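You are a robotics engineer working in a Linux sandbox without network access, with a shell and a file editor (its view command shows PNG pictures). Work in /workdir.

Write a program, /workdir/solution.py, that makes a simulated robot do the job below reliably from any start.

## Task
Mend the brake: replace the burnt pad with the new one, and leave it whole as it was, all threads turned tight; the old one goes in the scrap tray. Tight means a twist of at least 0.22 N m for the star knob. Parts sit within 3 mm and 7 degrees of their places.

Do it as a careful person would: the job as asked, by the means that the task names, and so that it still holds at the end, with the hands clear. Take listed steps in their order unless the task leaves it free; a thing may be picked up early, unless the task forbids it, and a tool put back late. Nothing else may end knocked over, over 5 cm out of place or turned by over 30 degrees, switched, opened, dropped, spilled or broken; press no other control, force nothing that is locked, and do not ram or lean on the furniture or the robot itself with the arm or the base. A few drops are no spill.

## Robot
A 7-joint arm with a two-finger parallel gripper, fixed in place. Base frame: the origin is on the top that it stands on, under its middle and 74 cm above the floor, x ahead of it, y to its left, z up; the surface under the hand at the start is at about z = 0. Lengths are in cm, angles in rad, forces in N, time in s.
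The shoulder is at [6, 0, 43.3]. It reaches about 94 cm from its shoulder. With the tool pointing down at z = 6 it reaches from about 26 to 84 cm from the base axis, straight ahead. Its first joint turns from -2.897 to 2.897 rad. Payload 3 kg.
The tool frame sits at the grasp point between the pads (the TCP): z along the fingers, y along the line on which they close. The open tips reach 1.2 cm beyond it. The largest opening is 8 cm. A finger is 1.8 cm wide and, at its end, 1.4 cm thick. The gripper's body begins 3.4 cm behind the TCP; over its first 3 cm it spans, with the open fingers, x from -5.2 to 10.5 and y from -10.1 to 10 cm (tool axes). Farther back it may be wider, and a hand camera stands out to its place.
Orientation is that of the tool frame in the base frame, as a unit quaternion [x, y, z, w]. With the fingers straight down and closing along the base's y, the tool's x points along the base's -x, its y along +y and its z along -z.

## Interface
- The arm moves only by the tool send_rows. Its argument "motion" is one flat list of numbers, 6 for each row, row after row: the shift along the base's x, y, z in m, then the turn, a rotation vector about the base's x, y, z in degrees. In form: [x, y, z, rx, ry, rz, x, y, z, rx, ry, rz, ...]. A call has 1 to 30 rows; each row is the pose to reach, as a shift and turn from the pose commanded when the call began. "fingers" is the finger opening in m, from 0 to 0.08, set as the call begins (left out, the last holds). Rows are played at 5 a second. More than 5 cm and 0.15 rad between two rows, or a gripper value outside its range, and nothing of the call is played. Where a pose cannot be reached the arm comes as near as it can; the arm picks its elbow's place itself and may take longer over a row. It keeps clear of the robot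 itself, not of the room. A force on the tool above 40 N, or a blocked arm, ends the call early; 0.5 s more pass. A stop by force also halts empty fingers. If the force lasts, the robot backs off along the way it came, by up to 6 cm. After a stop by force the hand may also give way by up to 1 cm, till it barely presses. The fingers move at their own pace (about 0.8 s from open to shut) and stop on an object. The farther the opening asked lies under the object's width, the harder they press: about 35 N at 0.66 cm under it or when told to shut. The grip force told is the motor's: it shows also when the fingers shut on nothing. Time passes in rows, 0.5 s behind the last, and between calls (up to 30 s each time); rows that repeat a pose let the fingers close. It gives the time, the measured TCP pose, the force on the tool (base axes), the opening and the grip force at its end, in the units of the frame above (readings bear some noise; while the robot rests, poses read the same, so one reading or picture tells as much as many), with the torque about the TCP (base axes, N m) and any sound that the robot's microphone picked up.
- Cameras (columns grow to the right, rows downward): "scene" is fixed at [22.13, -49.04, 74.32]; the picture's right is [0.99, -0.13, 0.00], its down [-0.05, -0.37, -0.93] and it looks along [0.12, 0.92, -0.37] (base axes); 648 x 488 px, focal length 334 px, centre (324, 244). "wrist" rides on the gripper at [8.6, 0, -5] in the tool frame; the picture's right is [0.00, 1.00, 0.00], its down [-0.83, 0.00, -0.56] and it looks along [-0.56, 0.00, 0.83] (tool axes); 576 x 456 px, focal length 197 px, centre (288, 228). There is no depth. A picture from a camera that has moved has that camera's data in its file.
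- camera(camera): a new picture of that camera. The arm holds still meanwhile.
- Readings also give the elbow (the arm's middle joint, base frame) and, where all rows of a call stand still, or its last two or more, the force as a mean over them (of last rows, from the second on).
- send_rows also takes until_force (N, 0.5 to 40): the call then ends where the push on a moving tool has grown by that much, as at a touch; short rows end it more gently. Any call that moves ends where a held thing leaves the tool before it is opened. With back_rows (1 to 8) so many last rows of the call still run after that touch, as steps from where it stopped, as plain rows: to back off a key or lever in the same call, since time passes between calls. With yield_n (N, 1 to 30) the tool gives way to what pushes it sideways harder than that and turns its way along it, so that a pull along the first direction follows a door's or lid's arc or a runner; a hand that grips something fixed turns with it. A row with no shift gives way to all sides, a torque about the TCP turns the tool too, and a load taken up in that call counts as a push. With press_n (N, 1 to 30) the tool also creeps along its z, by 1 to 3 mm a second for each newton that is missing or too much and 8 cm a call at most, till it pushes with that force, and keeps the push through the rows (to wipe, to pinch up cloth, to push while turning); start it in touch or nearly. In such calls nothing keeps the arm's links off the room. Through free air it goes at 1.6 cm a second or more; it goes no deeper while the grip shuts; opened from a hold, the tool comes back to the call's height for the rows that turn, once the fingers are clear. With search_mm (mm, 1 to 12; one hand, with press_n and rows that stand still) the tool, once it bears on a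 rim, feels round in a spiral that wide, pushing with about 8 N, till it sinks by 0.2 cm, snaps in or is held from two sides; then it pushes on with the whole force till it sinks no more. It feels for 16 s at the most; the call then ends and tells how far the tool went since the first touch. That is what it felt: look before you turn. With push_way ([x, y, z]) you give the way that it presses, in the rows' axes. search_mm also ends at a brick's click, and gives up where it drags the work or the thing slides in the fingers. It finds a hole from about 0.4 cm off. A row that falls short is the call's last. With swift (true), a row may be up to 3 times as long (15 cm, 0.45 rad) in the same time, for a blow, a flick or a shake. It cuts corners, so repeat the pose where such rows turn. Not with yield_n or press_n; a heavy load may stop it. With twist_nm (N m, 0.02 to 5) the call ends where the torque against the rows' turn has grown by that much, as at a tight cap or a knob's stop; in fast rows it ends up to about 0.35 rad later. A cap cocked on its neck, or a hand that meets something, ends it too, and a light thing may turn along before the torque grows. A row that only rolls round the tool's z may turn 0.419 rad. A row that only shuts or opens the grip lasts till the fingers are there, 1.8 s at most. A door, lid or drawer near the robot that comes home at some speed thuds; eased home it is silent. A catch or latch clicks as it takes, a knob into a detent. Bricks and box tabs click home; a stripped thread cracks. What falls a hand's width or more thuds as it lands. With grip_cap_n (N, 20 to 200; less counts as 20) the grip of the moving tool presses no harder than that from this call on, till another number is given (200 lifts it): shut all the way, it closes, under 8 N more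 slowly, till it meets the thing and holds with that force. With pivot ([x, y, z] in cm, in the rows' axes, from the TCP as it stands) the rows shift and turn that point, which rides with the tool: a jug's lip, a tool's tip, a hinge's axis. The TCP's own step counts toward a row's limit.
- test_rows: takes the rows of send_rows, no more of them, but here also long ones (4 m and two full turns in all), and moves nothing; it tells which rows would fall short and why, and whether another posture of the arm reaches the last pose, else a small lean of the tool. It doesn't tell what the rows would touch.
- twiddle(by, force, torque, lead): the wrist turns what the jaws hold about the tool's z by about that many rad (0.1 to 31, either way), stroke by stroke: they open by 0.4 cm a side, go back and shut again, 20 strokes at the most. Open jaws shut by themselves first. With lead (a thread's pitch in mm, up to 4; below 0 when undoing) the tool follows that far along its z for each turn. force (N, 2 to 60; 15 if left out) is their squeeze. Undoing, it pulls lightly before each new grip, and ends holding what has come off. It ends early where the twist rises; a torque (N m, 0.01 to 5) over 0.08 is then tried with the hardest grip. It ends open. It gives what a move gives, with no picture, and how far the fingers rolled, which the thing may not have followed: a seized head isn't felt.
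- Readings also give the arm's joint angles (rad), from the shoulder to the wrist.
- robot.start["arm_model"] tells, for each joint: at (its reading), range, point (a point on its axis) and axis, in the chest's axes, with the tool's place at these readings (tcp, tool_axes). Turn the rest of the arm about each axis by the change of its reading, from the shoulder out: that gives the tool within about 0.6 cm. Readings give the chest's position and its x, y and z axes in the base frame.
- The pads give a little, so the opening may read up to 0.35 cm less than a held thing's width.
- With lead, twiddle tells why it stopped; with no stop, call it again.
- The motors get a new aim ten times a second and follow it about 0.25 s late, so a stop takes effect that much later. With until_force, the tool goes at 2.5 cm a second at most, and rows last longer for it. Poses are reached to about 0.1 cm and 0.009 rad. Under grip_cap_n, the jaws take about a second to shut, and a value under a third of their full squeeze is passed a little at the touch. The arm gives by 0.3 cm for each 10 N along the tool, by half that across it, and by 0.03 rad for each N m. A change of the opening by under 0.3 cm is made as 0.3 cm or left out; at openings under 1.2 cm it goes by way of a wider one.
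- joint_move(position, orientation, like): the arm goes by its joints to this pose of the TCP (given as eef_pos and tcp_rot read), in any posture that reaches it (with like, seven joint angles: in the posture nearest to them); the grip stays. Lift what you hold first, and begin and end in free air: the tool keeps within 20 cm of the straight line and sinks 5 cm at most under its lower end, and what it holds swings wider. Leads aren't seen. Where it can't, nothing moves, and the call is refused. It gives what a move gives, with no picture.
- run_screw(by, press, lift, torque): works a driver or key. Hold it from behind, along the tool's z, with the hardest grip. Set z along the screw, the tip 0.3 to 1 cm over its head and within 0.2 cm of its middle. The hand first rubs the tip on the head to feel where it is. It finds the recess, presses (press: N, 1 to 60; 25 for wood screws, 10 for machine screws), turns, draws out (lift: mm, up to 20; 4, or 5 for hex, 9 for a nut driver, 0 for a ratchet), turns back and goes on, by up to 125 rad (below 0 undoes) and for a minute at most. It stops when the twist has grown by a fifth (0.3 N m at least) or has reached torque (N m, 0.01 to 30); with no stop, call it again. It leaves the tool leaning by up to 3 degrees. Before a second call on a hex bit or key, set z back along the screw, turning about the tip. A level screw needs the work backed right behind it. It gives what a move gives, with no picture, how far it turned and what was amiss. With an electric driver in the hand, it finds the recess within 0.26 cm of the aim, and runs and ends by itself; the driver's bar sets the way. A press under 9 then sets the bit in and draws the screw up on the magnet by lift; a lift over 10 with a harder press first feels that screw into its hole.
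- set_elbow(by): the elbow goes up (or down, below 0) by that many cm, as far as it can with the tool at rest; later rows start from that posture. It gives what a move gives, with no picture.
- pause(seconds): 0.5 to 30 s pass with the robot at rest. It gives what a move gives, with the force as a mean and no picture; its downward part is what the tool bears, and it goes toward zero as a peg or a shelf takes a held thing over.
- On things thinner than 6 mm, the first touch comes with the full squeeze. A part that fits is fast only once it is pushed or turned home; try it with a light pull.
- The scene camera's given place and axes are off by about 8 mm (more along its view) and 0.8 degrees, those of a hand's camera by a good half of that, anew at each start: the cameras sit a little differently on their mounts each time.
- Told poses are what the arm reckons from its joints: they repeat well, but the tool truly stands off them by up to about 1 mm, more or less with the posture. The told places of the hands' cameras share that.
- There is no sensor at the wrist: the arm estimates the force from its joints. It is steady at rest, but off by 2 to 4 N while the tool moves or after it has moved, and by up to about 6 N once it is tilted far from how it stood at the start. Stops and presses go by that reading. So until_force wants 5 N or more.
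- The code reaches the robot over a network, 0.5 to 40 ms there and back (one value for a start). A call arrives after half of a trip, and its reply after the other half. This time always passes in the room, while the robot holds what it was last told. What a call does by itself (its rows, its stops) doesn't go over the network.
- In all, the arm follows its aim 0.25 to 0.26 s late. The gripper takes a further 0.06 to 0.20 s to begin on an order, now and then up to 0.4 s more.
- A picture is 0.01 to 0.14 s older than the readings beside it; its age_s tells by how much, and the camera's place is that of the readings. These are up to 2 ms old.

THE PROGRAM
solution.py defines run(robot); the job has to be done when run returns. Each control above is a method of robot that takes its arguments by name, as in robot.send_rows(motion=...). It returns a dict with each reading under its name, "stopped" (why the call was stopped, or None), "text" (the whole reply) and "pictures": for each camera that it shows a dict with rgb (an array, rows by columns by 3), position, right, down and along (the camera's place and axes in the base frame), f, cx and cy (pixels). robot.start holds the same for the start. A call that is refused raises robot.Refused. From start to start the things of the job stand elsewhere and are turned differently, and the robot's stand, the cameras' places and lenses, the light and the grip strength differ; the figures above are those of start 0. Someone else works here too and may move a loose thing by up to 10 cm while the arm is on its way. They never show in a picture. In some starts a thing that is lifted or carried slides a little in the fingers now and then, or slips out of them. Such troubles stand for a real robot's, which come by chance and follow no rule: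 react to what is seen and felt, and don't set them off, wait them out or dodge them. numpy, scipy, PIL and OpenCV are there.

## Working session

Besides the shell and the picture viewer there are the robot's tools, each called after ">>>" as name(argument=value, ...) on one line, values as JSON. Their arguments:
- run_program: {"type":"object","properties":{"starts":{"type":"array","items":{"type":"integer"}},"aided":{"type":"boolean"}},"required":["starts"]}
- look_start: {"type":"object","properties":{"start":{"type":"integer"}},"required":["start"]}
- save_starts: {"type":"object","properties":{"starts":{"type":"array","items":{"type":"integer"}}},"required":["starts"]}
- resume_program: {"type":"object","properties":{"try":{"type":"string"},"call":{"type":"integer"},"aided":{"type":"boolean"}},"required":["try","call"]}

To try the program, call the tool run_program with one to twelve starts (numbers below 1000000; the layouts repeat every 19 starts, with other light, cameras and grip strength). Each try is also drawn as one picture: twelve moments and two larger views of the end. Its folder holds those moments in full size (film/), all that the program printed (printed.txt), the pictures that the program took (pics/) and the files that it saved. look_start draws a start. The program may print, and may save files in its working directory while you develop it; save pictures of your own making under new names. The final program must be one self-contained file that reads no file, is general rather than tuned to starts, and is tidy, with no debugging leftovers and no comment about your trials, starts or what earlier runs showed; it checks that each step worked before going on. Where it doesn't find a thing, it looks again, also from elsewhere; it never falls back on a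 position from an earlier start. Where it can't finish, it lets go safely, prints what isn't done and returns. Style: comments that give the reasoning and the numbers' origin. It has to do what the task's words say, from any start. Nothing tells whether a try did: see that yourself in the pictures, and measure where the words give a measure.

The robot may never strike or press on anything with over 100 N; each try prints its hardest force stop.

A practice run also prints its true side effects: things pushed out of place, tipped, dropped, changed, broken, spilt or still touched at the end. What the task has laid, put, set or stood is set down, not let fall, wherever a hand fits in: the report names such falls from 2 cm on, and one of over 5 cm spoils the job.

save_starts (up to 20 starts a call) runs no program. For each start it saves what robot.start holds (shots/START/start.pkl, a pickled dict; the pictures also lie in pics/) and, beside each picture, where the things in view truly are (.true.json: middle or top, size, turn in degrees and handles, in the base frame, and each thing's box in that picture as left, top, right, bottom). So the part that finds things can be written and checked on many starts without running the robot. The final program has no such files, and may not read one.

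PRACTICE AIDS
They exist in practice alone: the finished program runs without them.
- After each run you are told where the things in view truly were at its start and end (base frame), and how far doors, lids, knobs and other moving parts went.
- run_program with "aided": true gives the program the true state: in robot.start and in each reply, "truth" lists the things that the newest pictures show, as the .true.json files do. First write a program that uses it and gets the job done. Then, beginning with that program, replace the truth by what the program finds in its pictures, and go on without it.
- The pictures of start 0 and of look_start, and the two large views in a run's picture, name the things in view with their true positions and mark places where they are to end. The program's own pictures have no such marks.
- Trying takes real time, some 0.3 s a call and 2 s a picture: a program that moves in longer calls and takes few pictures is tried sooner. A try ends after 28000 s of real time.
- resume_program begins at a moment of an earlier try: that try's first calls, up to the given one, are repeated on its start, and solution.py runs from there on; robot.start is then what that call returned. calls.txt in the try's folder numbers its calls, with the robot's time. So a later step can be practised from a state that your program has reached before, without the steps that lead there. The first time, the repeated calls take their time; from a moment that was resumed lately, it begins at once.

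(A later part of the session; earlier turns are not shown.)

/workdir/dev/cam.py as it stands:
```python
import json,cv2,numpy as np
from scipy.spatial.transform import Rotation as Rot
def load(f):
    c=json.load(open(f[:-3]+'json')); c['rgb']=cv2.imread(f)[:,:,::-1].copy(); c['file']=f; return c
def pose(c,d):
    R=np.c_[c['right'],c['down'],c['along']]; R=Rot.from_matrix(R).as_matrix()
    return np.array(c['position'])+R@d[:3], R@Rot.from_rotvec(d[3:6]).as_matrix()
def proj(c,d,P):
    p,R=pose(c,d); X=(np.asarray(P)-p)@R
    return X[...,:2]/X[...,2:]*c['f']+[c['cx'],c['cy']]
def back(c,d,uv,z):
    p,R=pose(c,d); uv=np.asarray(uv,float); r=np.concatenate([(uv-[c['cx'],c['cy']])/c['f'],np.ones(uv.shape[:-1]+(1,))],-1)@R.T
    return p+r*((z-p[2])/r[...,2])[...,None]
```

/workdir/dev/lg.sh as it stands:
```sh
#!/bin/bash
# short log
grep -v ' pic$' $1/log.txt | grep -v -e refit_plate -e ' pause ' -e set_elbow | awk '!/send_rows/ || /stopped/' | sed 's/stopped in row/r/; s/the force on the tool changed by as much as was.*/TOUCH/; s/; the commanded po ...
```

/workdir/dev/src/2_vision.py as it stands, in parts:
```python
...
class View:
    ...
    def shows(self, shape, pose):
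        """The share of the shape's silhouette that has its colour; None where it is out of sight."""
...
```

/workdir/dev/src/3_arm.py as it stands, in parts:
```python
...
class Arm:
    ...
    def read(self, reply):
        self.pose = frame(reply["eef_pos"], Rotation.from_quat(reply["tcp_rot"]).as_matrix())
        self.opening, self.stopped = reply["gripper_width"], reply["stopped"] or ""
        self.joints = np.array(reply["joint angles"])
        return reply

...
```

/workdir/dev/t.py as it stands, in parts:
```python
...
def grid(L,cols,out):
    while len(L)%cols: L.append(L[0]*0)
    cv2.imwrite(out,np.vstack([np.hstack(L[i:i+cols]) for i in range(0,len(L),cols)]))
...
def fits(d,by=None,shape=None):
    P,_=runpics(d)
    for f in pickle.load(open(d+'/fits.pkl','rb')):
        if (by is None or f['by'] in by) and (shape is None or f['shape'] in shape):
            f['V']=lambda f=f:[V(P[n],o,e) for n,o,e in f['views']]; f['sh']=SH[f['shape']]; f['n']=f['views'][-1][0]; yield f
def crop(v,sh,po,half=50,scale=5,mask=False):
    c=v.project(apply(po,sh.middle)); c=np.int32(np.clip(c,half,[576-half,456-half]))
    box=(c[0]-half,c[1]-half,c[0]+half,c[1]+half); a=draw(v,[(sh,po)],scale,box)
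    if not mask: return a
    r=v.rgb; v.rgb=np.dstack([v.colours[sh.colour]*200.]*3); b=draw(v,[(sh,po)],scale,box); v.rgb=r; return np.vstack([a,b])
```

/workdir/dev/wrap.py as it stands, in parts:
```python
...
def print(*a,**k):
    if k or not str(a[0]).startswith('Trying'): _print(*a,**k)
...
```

View /tmp/m.png

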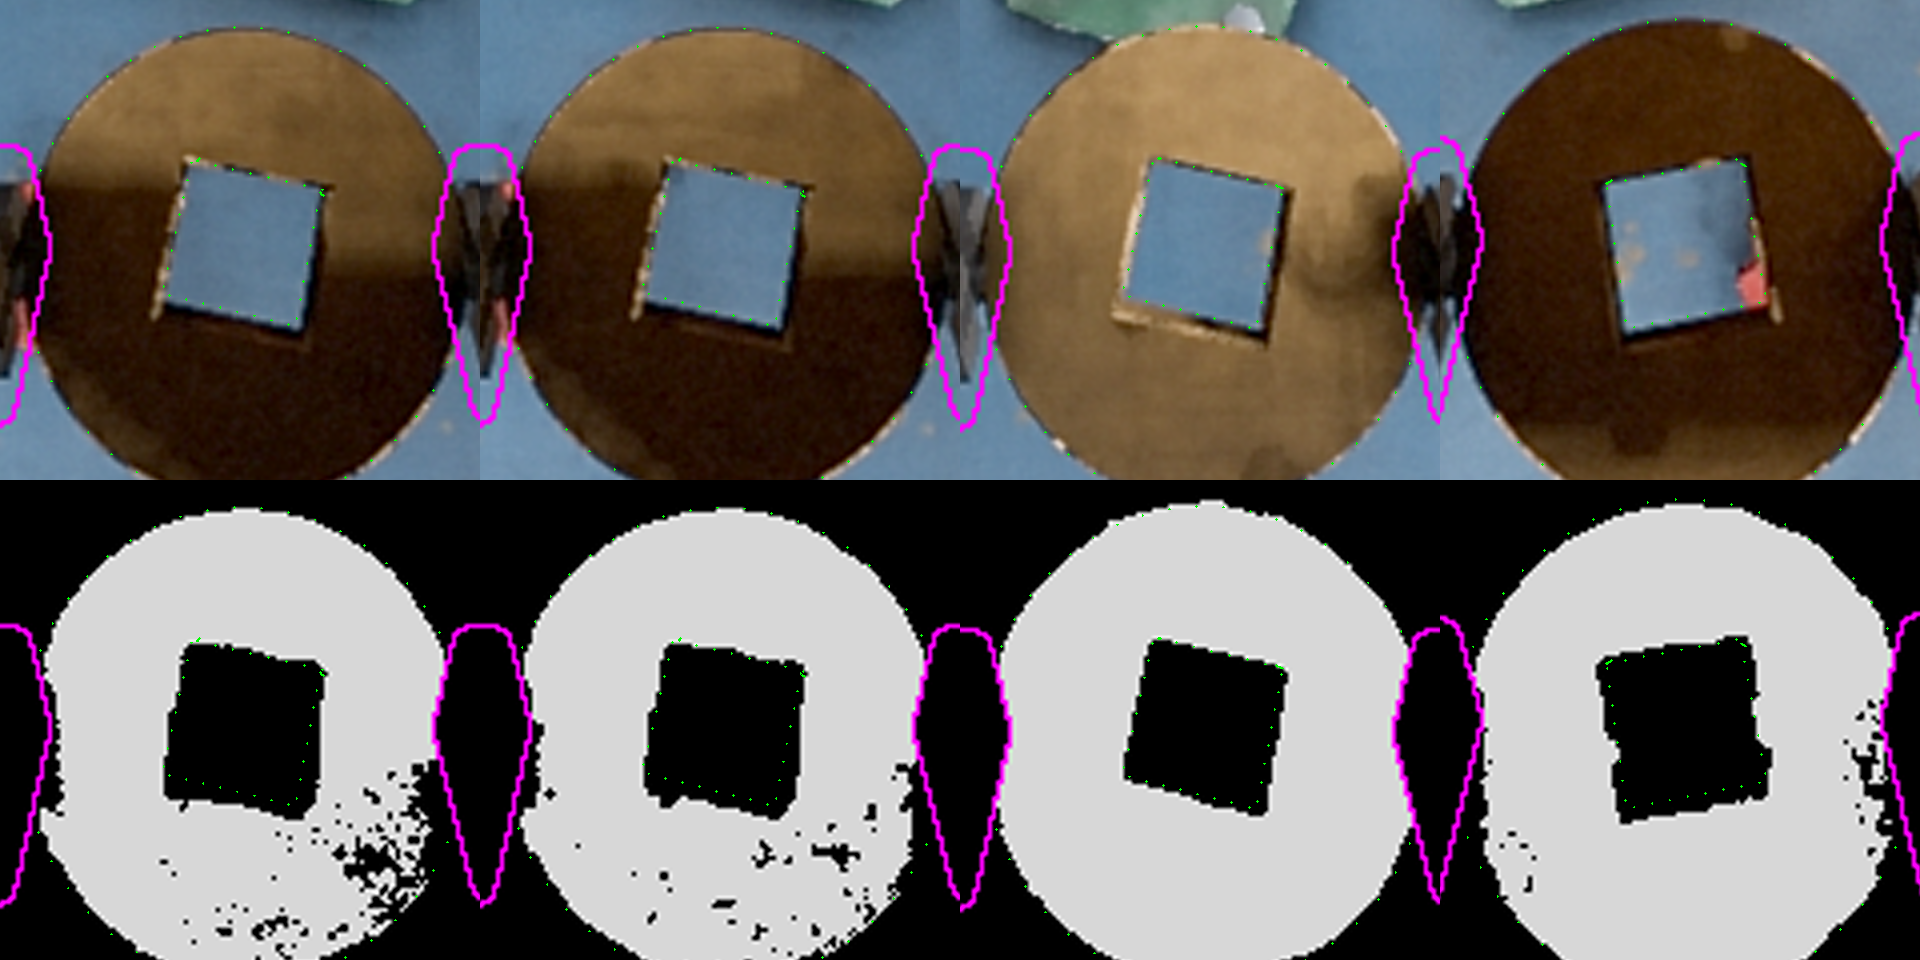

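```bash
cd /workdir; dev/lg.sh runs/023_start11 130 | grep -v -e 'lower' -e send_rows -e twiddle| sed -n '6,62p'; echo; dev/lg.sh runs/023_start14 130 | awk '/TROUBLE/{p++} p<3' | tail -42
```

```text
   choose [46.51 -8.27 32.35] tw57 yaw45 p45 cost 0.00 (best 0.00) via z32
   survey [-0.32  0.47 -0.    0.04 -0.01  0.18] plate [ 45.02 -10.38   0.  ] y-0.1 t0.0 tray [ 17.79 -15.01   0.  ] y-0.3 t0.0 ['[
unscrew
   choose [52.53 -6.05 19.42] tw38 yaw30 p0 cost 0.05 (best 0.05) via z32
   choose [43.72 -8.57 17.42] tw58 yaw45 p0 cost 1.67 (best 1.67) via z19
park
   choose [53.32  4.44  2.03] tw24 yaw30 p0 cost 1.05 (best 1.05) via z29
   refit_hold star knob [53.35  4.56  7.22] y29.1 t1.4 in-tool [-0.12  0.1   2.06] lp -1.1 s0.90 TRUE [53.3, 4.4, 7.3] y150.0 t1
   confirm star knob [53.37  4.54  1.25] y30.5 t0.0 s0.93 TRUE [53.4, 4.4, 1.3] y150.0 t0
slide_off spring
   choose [ 45.2  -10.18  10.27] tw60 yaw45 p48 cost 0.00 (best 0.00) via z16
park
   choose [59.89 -1.55  2.09] tw47 yaw45 p48 cost 2.23 (best 2.23) via z18
   refit_hold spring [59.62 -1.69  7.46] y0.0 t0.1 in-tool [-1.37  0.1   1.71] lp 47.7 s0.83 TRUE [59.7, -1.9, 7.6] y180.0 t0
   confirm spring [59.55 -1.74  1.6 ] y-0.2 t0.0 s0.58 TRUE [59.6, -1.9, 1.6] y180.0 t0
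slide_off thrust ring
   choose [ 45.18 -10.17   8.89] tw60 yaw45 p48 cost 0.00 (best 0.00) via z16
park
   choose [40.29  2.98  1.56] tw40 yaw45 p48 cost 2.52 (best 2.52) via z17
   refit_hold thrust ring [39.96  2.88  6.16] y-0.0 t1.5 in-tool [-1.11  0.11  1.41] lp 49.7 s0.86 TRUE [40.0, 2.7, 6.4] y-179.0 t
   confirm thrust ring [40.03  2.89  0.45] y-0.2 t0.0 s0.99 TRUE [40.1, 2.7, 0.5] y-179.0 t0
slide_off hub
   choose [ 45.17 -10.16   6.47] tw60 yaw45 p48 cost 0.00 (best 0.00) via z16
park
   choose [ 18.74 -33.1    2.55] tw114 yaw45 p48 cost 2.78 (best 2.78) via z32
   refit_hold hub [ 18.48 -33.21   7.54] y-0.2 t0.0 in-tool [-1.8   0.14  2.06] lp 47.9 s0.83 TRUE [18.5, -33.4, 7.7] y-180.0 t0
   confirm hub [ 18.49 -33.25   1.7 ] y0.2 t0.0 s0.87 TRUE [18.5, -33.4, 1.7] y-179.0 t0
slide_off burnt pad
   choose [ 45.13 -10.16   4.59] tw60 yaw45 p48 cost 0.00 (best 0.00) via z34
park
   choose [66.75  8.54  1.62] tw-83 yaw-75 p48 cost 4.07 (best 4.07) via z17
   refit_hold burnt pad [66.77  8.81  6.26] y-120.3 t1.0 in-tool [-1.1   0.11  1.38] lp 48.7 s0.78 TRUE [66.7, 8.8, 6.5] y60.0 t0
   confirm burnt pad [66.76  8.78  0.45] y-123.1 t0.0 s0.78 TRUE [66.7, 8.8, 0.5] y60.0 t0
scrap
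pick burnt pad
   choose [66.6   8.87  1.56] tw-38 yaw-30 p20 cost 0.34 (best 0.34) via z7
   confirm burnt pad [66.76  8.85  0.45] y-115.4 t0.0 s0.75 TRUE [66.7, 8.8, 0.5] y60.0 t0
   confirm burnt pad [66.96  8.78  0.45] y-121.0 t0.0 s0.49 TRUE [66.7, 8.8, 0.5] y60.0 t0
   choose [ 18.38 -15.61   1.86] tw-39 yaw-90 p20 cost 5.02 (best 5.02) via z21
   refit_hold burnt pad [ 18.49 -15.93  13.51] y-178.8 t0.8 in-tool [-0.89  0.12  1.57] lp 20.6 s0.59 TRUE [18.4, -15.7, 13.8] y0.
   confirm burnt pad [ 18.92 -16.04   0.75] y-160.4 t0.0 s0.37 TRUE [18.6, -15.8, 0.9] y0.0 t0
pick new pad
   #153 test row 6 (row 6: the arm would meet the robot's body; short by 2.0 cm and 0.0 rad; another posture of the arm reaches th
   #154 test row 6 (row 6: the arm would meet the robot's body; short by 2.0 cm and 0.0 rad; another posture of the arm reaches th
   #155 test row 6 (row 6: the arm would meet the robot's body; short by 3.4 cm and 0.0 rad; another posture of the arm reaches th
   #156 test row 6 (row 6: the arm would meet the robot's body; short by 2.0 cm and 0.0 rad; another posture of the arm reaches th
   #157 test row 5, 19, 20, 21, 22, 23, 24, 25, 26 (row 5: the arm would meet the robot's body; short by 1.9 cm and 0.0 rad; anoth
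   #158 test row 6 (row 6: the arm would meet the robot's body; short by 2.0 cm and 0.0 rad; another posture of the arm reaches th
   #159 test row 6 (row 6: the arm would meet the robot's body; short by 1.4 cm and 0.0 rad; another posture of the arm reaches th
   #160 test row 6 (row 6: the arm would meet the robot's body; short by 2.0 cm and 0.0 rad; another posture of the arm reaches th
   #161 test row 6 (row 6: the arm would meet the robot's body; short by 2.0 cm and 0.0 rad; another posture of the arm reaches th
   #162 test row 6 (row 6: the arm would meet the robot's body; short by 2.0 cm and 0.0 rad; another posture of the arm reaches th
   #163 test row 6 (row 6: the arm would meet the robot's body; short by 2.0 cm and 0.0 rad; another posture of the arm reaches th
TROUBLE there is no clear stance within reach (last support 0.37)
recover
pick new pad
   #168 test row 5 (row 5: the arm would meet the robot's body; short by 2.0 cm and 0.0 rad; another posture of the arm reaches th

   choose [55.07  1.51  1.97] tw60 yaw62 p-0 cost 0.94 (best 0.94) via z17
   refit_hold star knob [55.11  1.57  7.48] y65.1 t0.5 in-tool [-0.13  0.03  1.79] lp -0.5 s0.79 TRUE [55.0, 1.5, 7.5] y-178.0 t0
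   #47 send_rows t258 [55.07, 1.6, 1.75] F [-0.8, 0.4, 0.7] w 4.72 37.3  r 6: TOUCH
   lower -0.05
   confirm star knob [55.12  1.59  1.25] y62.1 t0.0 s0.95 TRUE [55.1, 1.6, 1.3] y-178.0 t0
slide_off spring
   choose [55.22 15.7  10.27] tw40 yaw57 p48 cost 0.00 (best 0.00) via z16
   lower 0.03
park
   choose [64.6   1.49  2.11] tw56 yaw58 p48 cost 1.58 (best 1.58) via z18
   refit_hold spring [64.41  1.25  7.48] y-0.1 t0.7 in-tool [-1.44  0.06  1.7 ] lp 48.3 s0.81 TRUE [64.4, 1.2, 7.6] y0.0 t1
   #65 send_rows t289 [64.6, 1.51, 2.12] F [-1.5, -2.3, 1.1] w 2.27 38.2  r 9: TOUCH
   lower -0.09
   confirm spring [64.45  1.2   1.6 ] y-0.2 t0.0 s0.58 TRUE [64.4, 1.3, 1.6] y-1.0 t0
slide_off thrust ring
   choose [55.22 15.65  8.89] tw40 yaw57 p48 cost 0.00 (best 0.00) via z16
   lower 0.06
   #78 send_rows t310 [55.18, 15.7, 12.62] F [-0.1, -3.2, -0.5] w 0.94 37.7  r 8: the held thing left the tool
TROUBLE r 8: the held thing left the tool
recover
search thrust ring
   choose [54.78 19.75 31.1 ] tw70 yaw92 p34 cost 0.00 (best 0.00) via z31
   choose [49.45 32.89 31.1 ] tw71 yaw108 p34 cost 0.00 (best 0.00) via z31
   choose [60.13  6.3  31.1 ] tw71 yaw77 p34 cost 0.00 (best 0.00) via z31
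   choose [41.43 15.54 31.1 ] tw69 yaw92 p34 cost 0.08 (best 0.08) via z31
   choose [66.83 23.54 31.1 ] tw71 yaw92 p34 cost 0.00 (best 0.00) via z31
   choose [44.33 45.82 31.1 ] tw71 yaw121 p34 cost 1.85 (best 1.85) via z35
   choose [65.28 -7.38 31.1 ] tw71 yaw64 p34 cost 0.00 (best 0.00) via z35
   choose [39.34 14.44 31.1 ] tw54 yaw77 p34 cost 0.34 (best 0.34) via z31
   choose [66.83 23.54 31.1 ] tw71 yaw92 p34 cost 0.00 (best 0.00) via z31
TROUBLE the thrust ring was not found (last support 0.28)
recover
search thrust ring
   choose [54.78 19.75 31.1 ] tw70 yaw92 p34 cost 0.00 (best 0.00) via z31
   choose [49.45 32.89 31.1 ] tw71 yaw108 p34 cost 0.00 (best 0.00) via z31
   choose [60.13  6.3  31.1 ] tw71 yaw77 p34 cost 0.00 (best 0.00) via z31
   choose [41.43 15.54 31.1 ] tw69 yaw92 p34 cost 0.08 (best 0.08) via z31
   choose [66.83 23.54 31.1 ] tw71 yaw92 p34 cost 0.00 (best 0.00) via z31
   choose [44.33 45.82 31.1 ] tw71 yaw121 p34 cost 1.85 (best 1.85) via z35
   choose [65.28 -7.38 31.1 ] tw71 yaw64 p34 cost 0.00 (best 0.00) via z35
   choose [39.34 14.44 31.1 ] tw54 yaw77 p34 cost 0.34 (best 0.34) via z31
   choose [66.83 23.54 31.1 ] tw71 yaw92 p34 cost 0.00 (best 0.00) via z31
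```

```bash
cd /workdir; cat > /tmp/a.py <<'E'
exec(open('/workdir/dev/t.py').read())
L=[]
for d in ('runs/023_start3','runs/023_start0','runs/023_start11'):
  F={f['n']:f for f in fits(d,['confirm'],['burnt pad'])}
  for n,f in list(F.items())[1:4]:
    v=f['V']()[0]; print(n,'%.2f'%f['support'],f['pose'][:2,3]-f['truth']['centre'][:2],v.shows(f['sh'],f['pose']))
    L.append(crop(v,f['sh'],f['pose'],70,2.5,True))
grid(L,5,'/tmp/m.png')
E
python3 /tmp/a.py
```

```text
136 0.81 [-0.04  0.02] 0.9635668789808918
140 0.46 [ 0.06 -0.02] 0.944928507596068
152 0.61 [-0.13  0.19] 0.9429133858267716
138 0.72 [-0.06  0.06] 0.9328825444527924
142 0.59 [-0.09  0.07] 0.8834051010268301
154 0.42 [ 0.34 -0.03] 0.8820210310335984
134 0.75 [0.06 0.05] 0.9582704876822524
138 0.49 [ 0.26 -0.02] 0.8401607322245787
151 0.37 [ 0.32 -0.24] 0.6098984771573605
```

View /tmp/m.png

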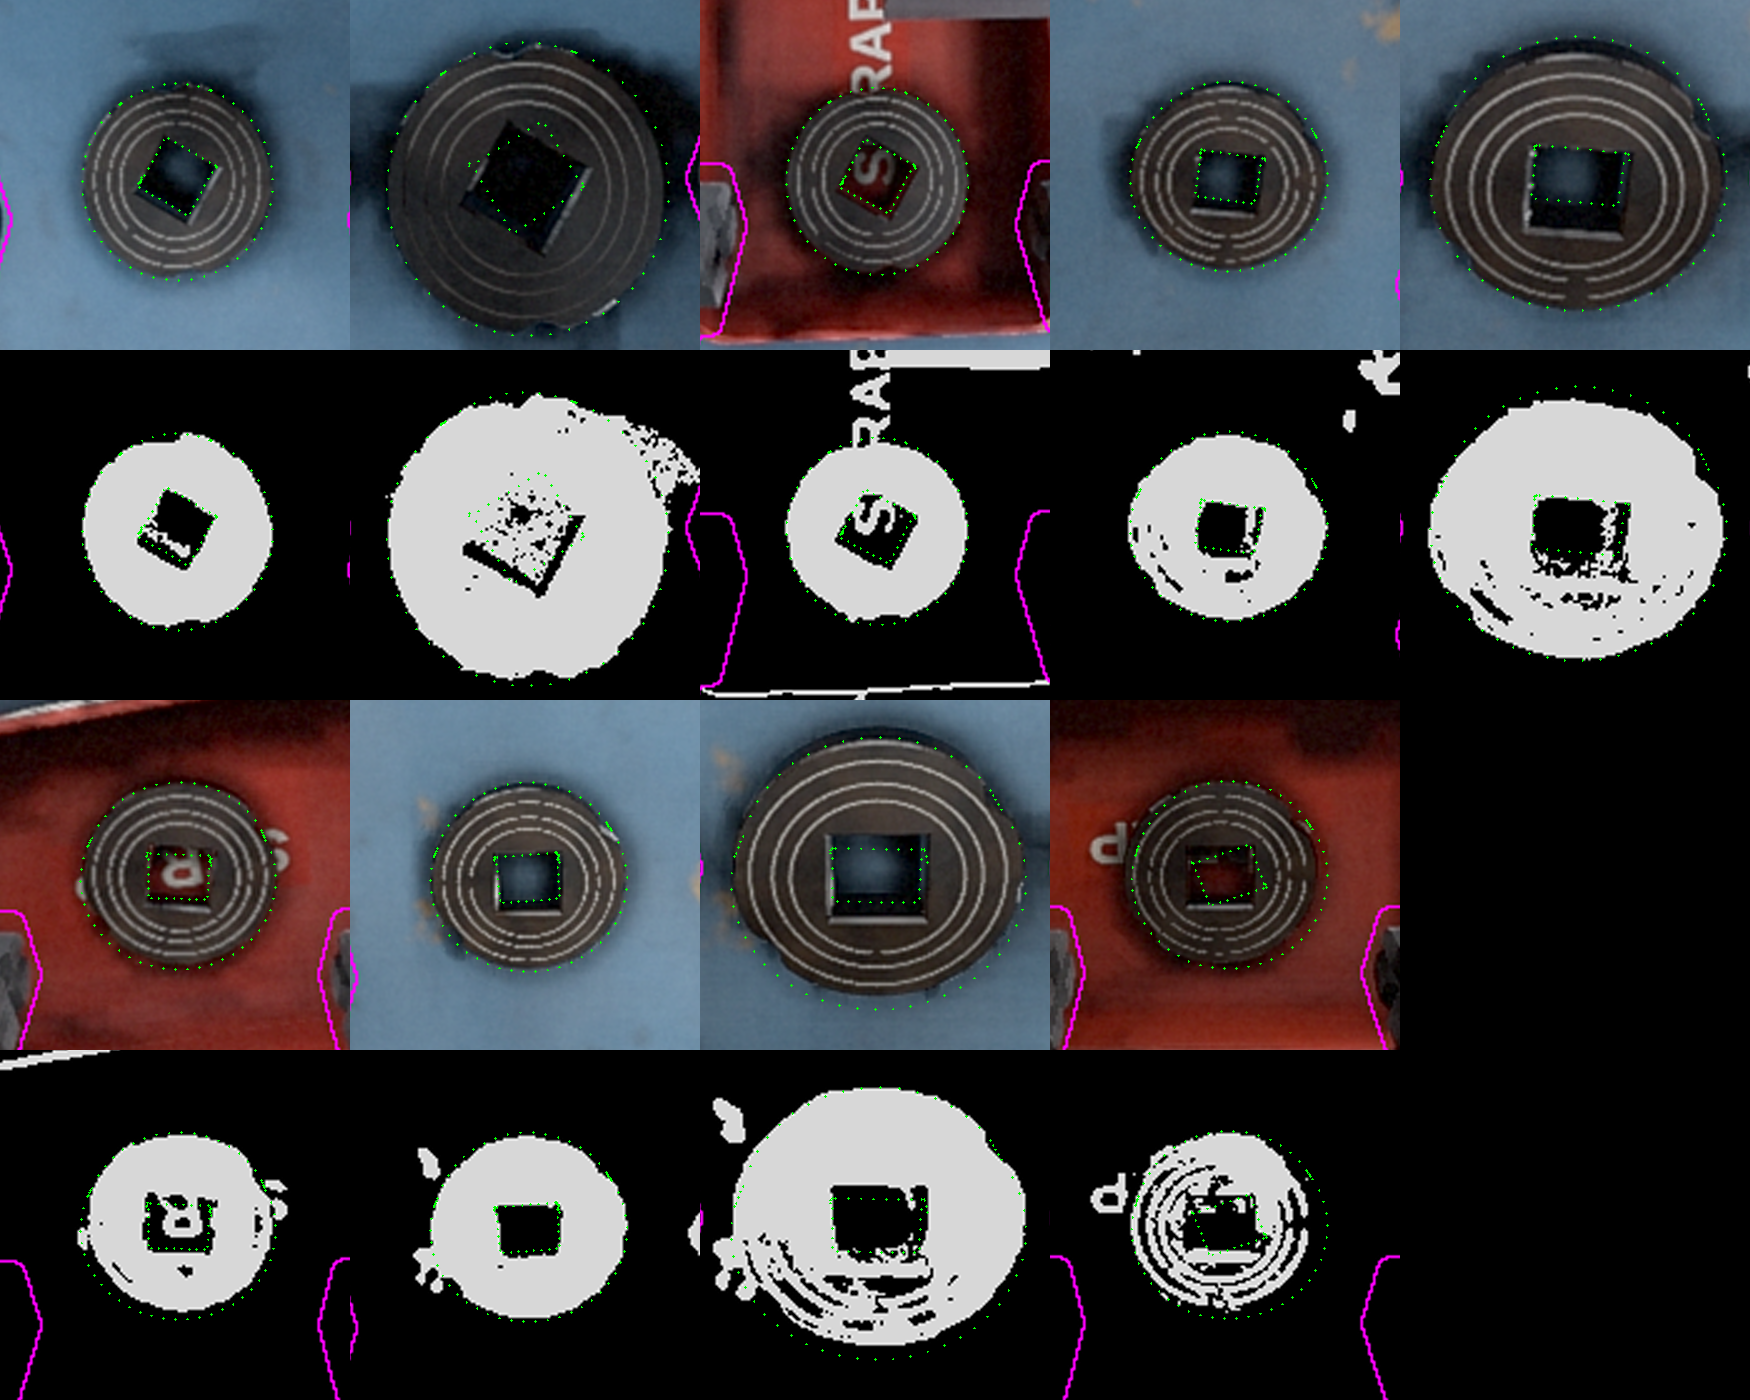

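```bash
cd /workdir; ls; ls dev dev/src runs | head -100; wc -l dev/src/*; cat dev/build.sh; cat dev/ed.py
```

```text
dev
ov.py
pics
runs
shots
solution.py
start0
dev:
build.sh
cam.py
col.py
d7.npy
e1.py
e10.py
e11.py
e2.py
e3.py
e4.py
e5.py
e6.py
e7.py
e8.py
e9.py
ed.py
kin.py
lg.sh
lib0.py
mont.py
ortho.py
src
t.py
t1.py
t2.py
t3.py
t4.py
t5.py
t6.py
t7.py
wrap.py
x1.py
x2.py

dev/src:
1_shapes.py
2_vision.py
3_arm.py
4_bench.py
5_job.py

runs:
002_start1
003_start7
004_start7
005_start7
006_start7
008_start7
009_start7
010_start7
011_start7
012_start7
013_start7
014_start7
015_start7
016_start7
017_start7
018_start0
018_start1
018_start10
018_start11
018_start12
018_start2
018_start3
018_start4
018_start5
018_start6
018_start8
018_start9
019_start13
019_start14
019_start15
019_start16
019_start17
019_start18
019_start7
020_start7
021_start7
022_start0
022_start11
022_start14
022_start3
023_start0
023_start11
023_start14
023_start3
024_start3
025_start3
  134 dev/src/1_shapes.py
  320 dev/src/2_vision.py
  166 dev/src/3_arm.py
  133 dev/src/4_bench.py
  702 dev/src/5_job.py
 1455 total
#!/bin/bash
cd /workdir; cat dev/src/*.py > solution.py
[ "$1" = clean ] || cat dev/wrap.py >> solution.py
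python3 -c "import ast;ast.parse(open('solution.py').read())" && wc -l solution.py
S='/workdir/dev/src/1_shapes.py'; Vi='/workdir/dev/src/2_vision.py'; A='/workdir/dev/src/3_arm.py'; B='/workdir/dev/src/4_bench.py'; J='/workdir/dev/src/5_job.py'; W='/workdir/dev/wrap.py'
def sub(f,a,b):
    s=open(f).read(); assert s.count(a)==1,(f,a,s.count(a)); open(f,'w').write(s.replace(a,b))
def block(f,a,b,new):
    s=open(f).read(); i=s.index(a); j=s.index(b,i+1); open(f,'w').write(s[:i]+new+s[j:])
```

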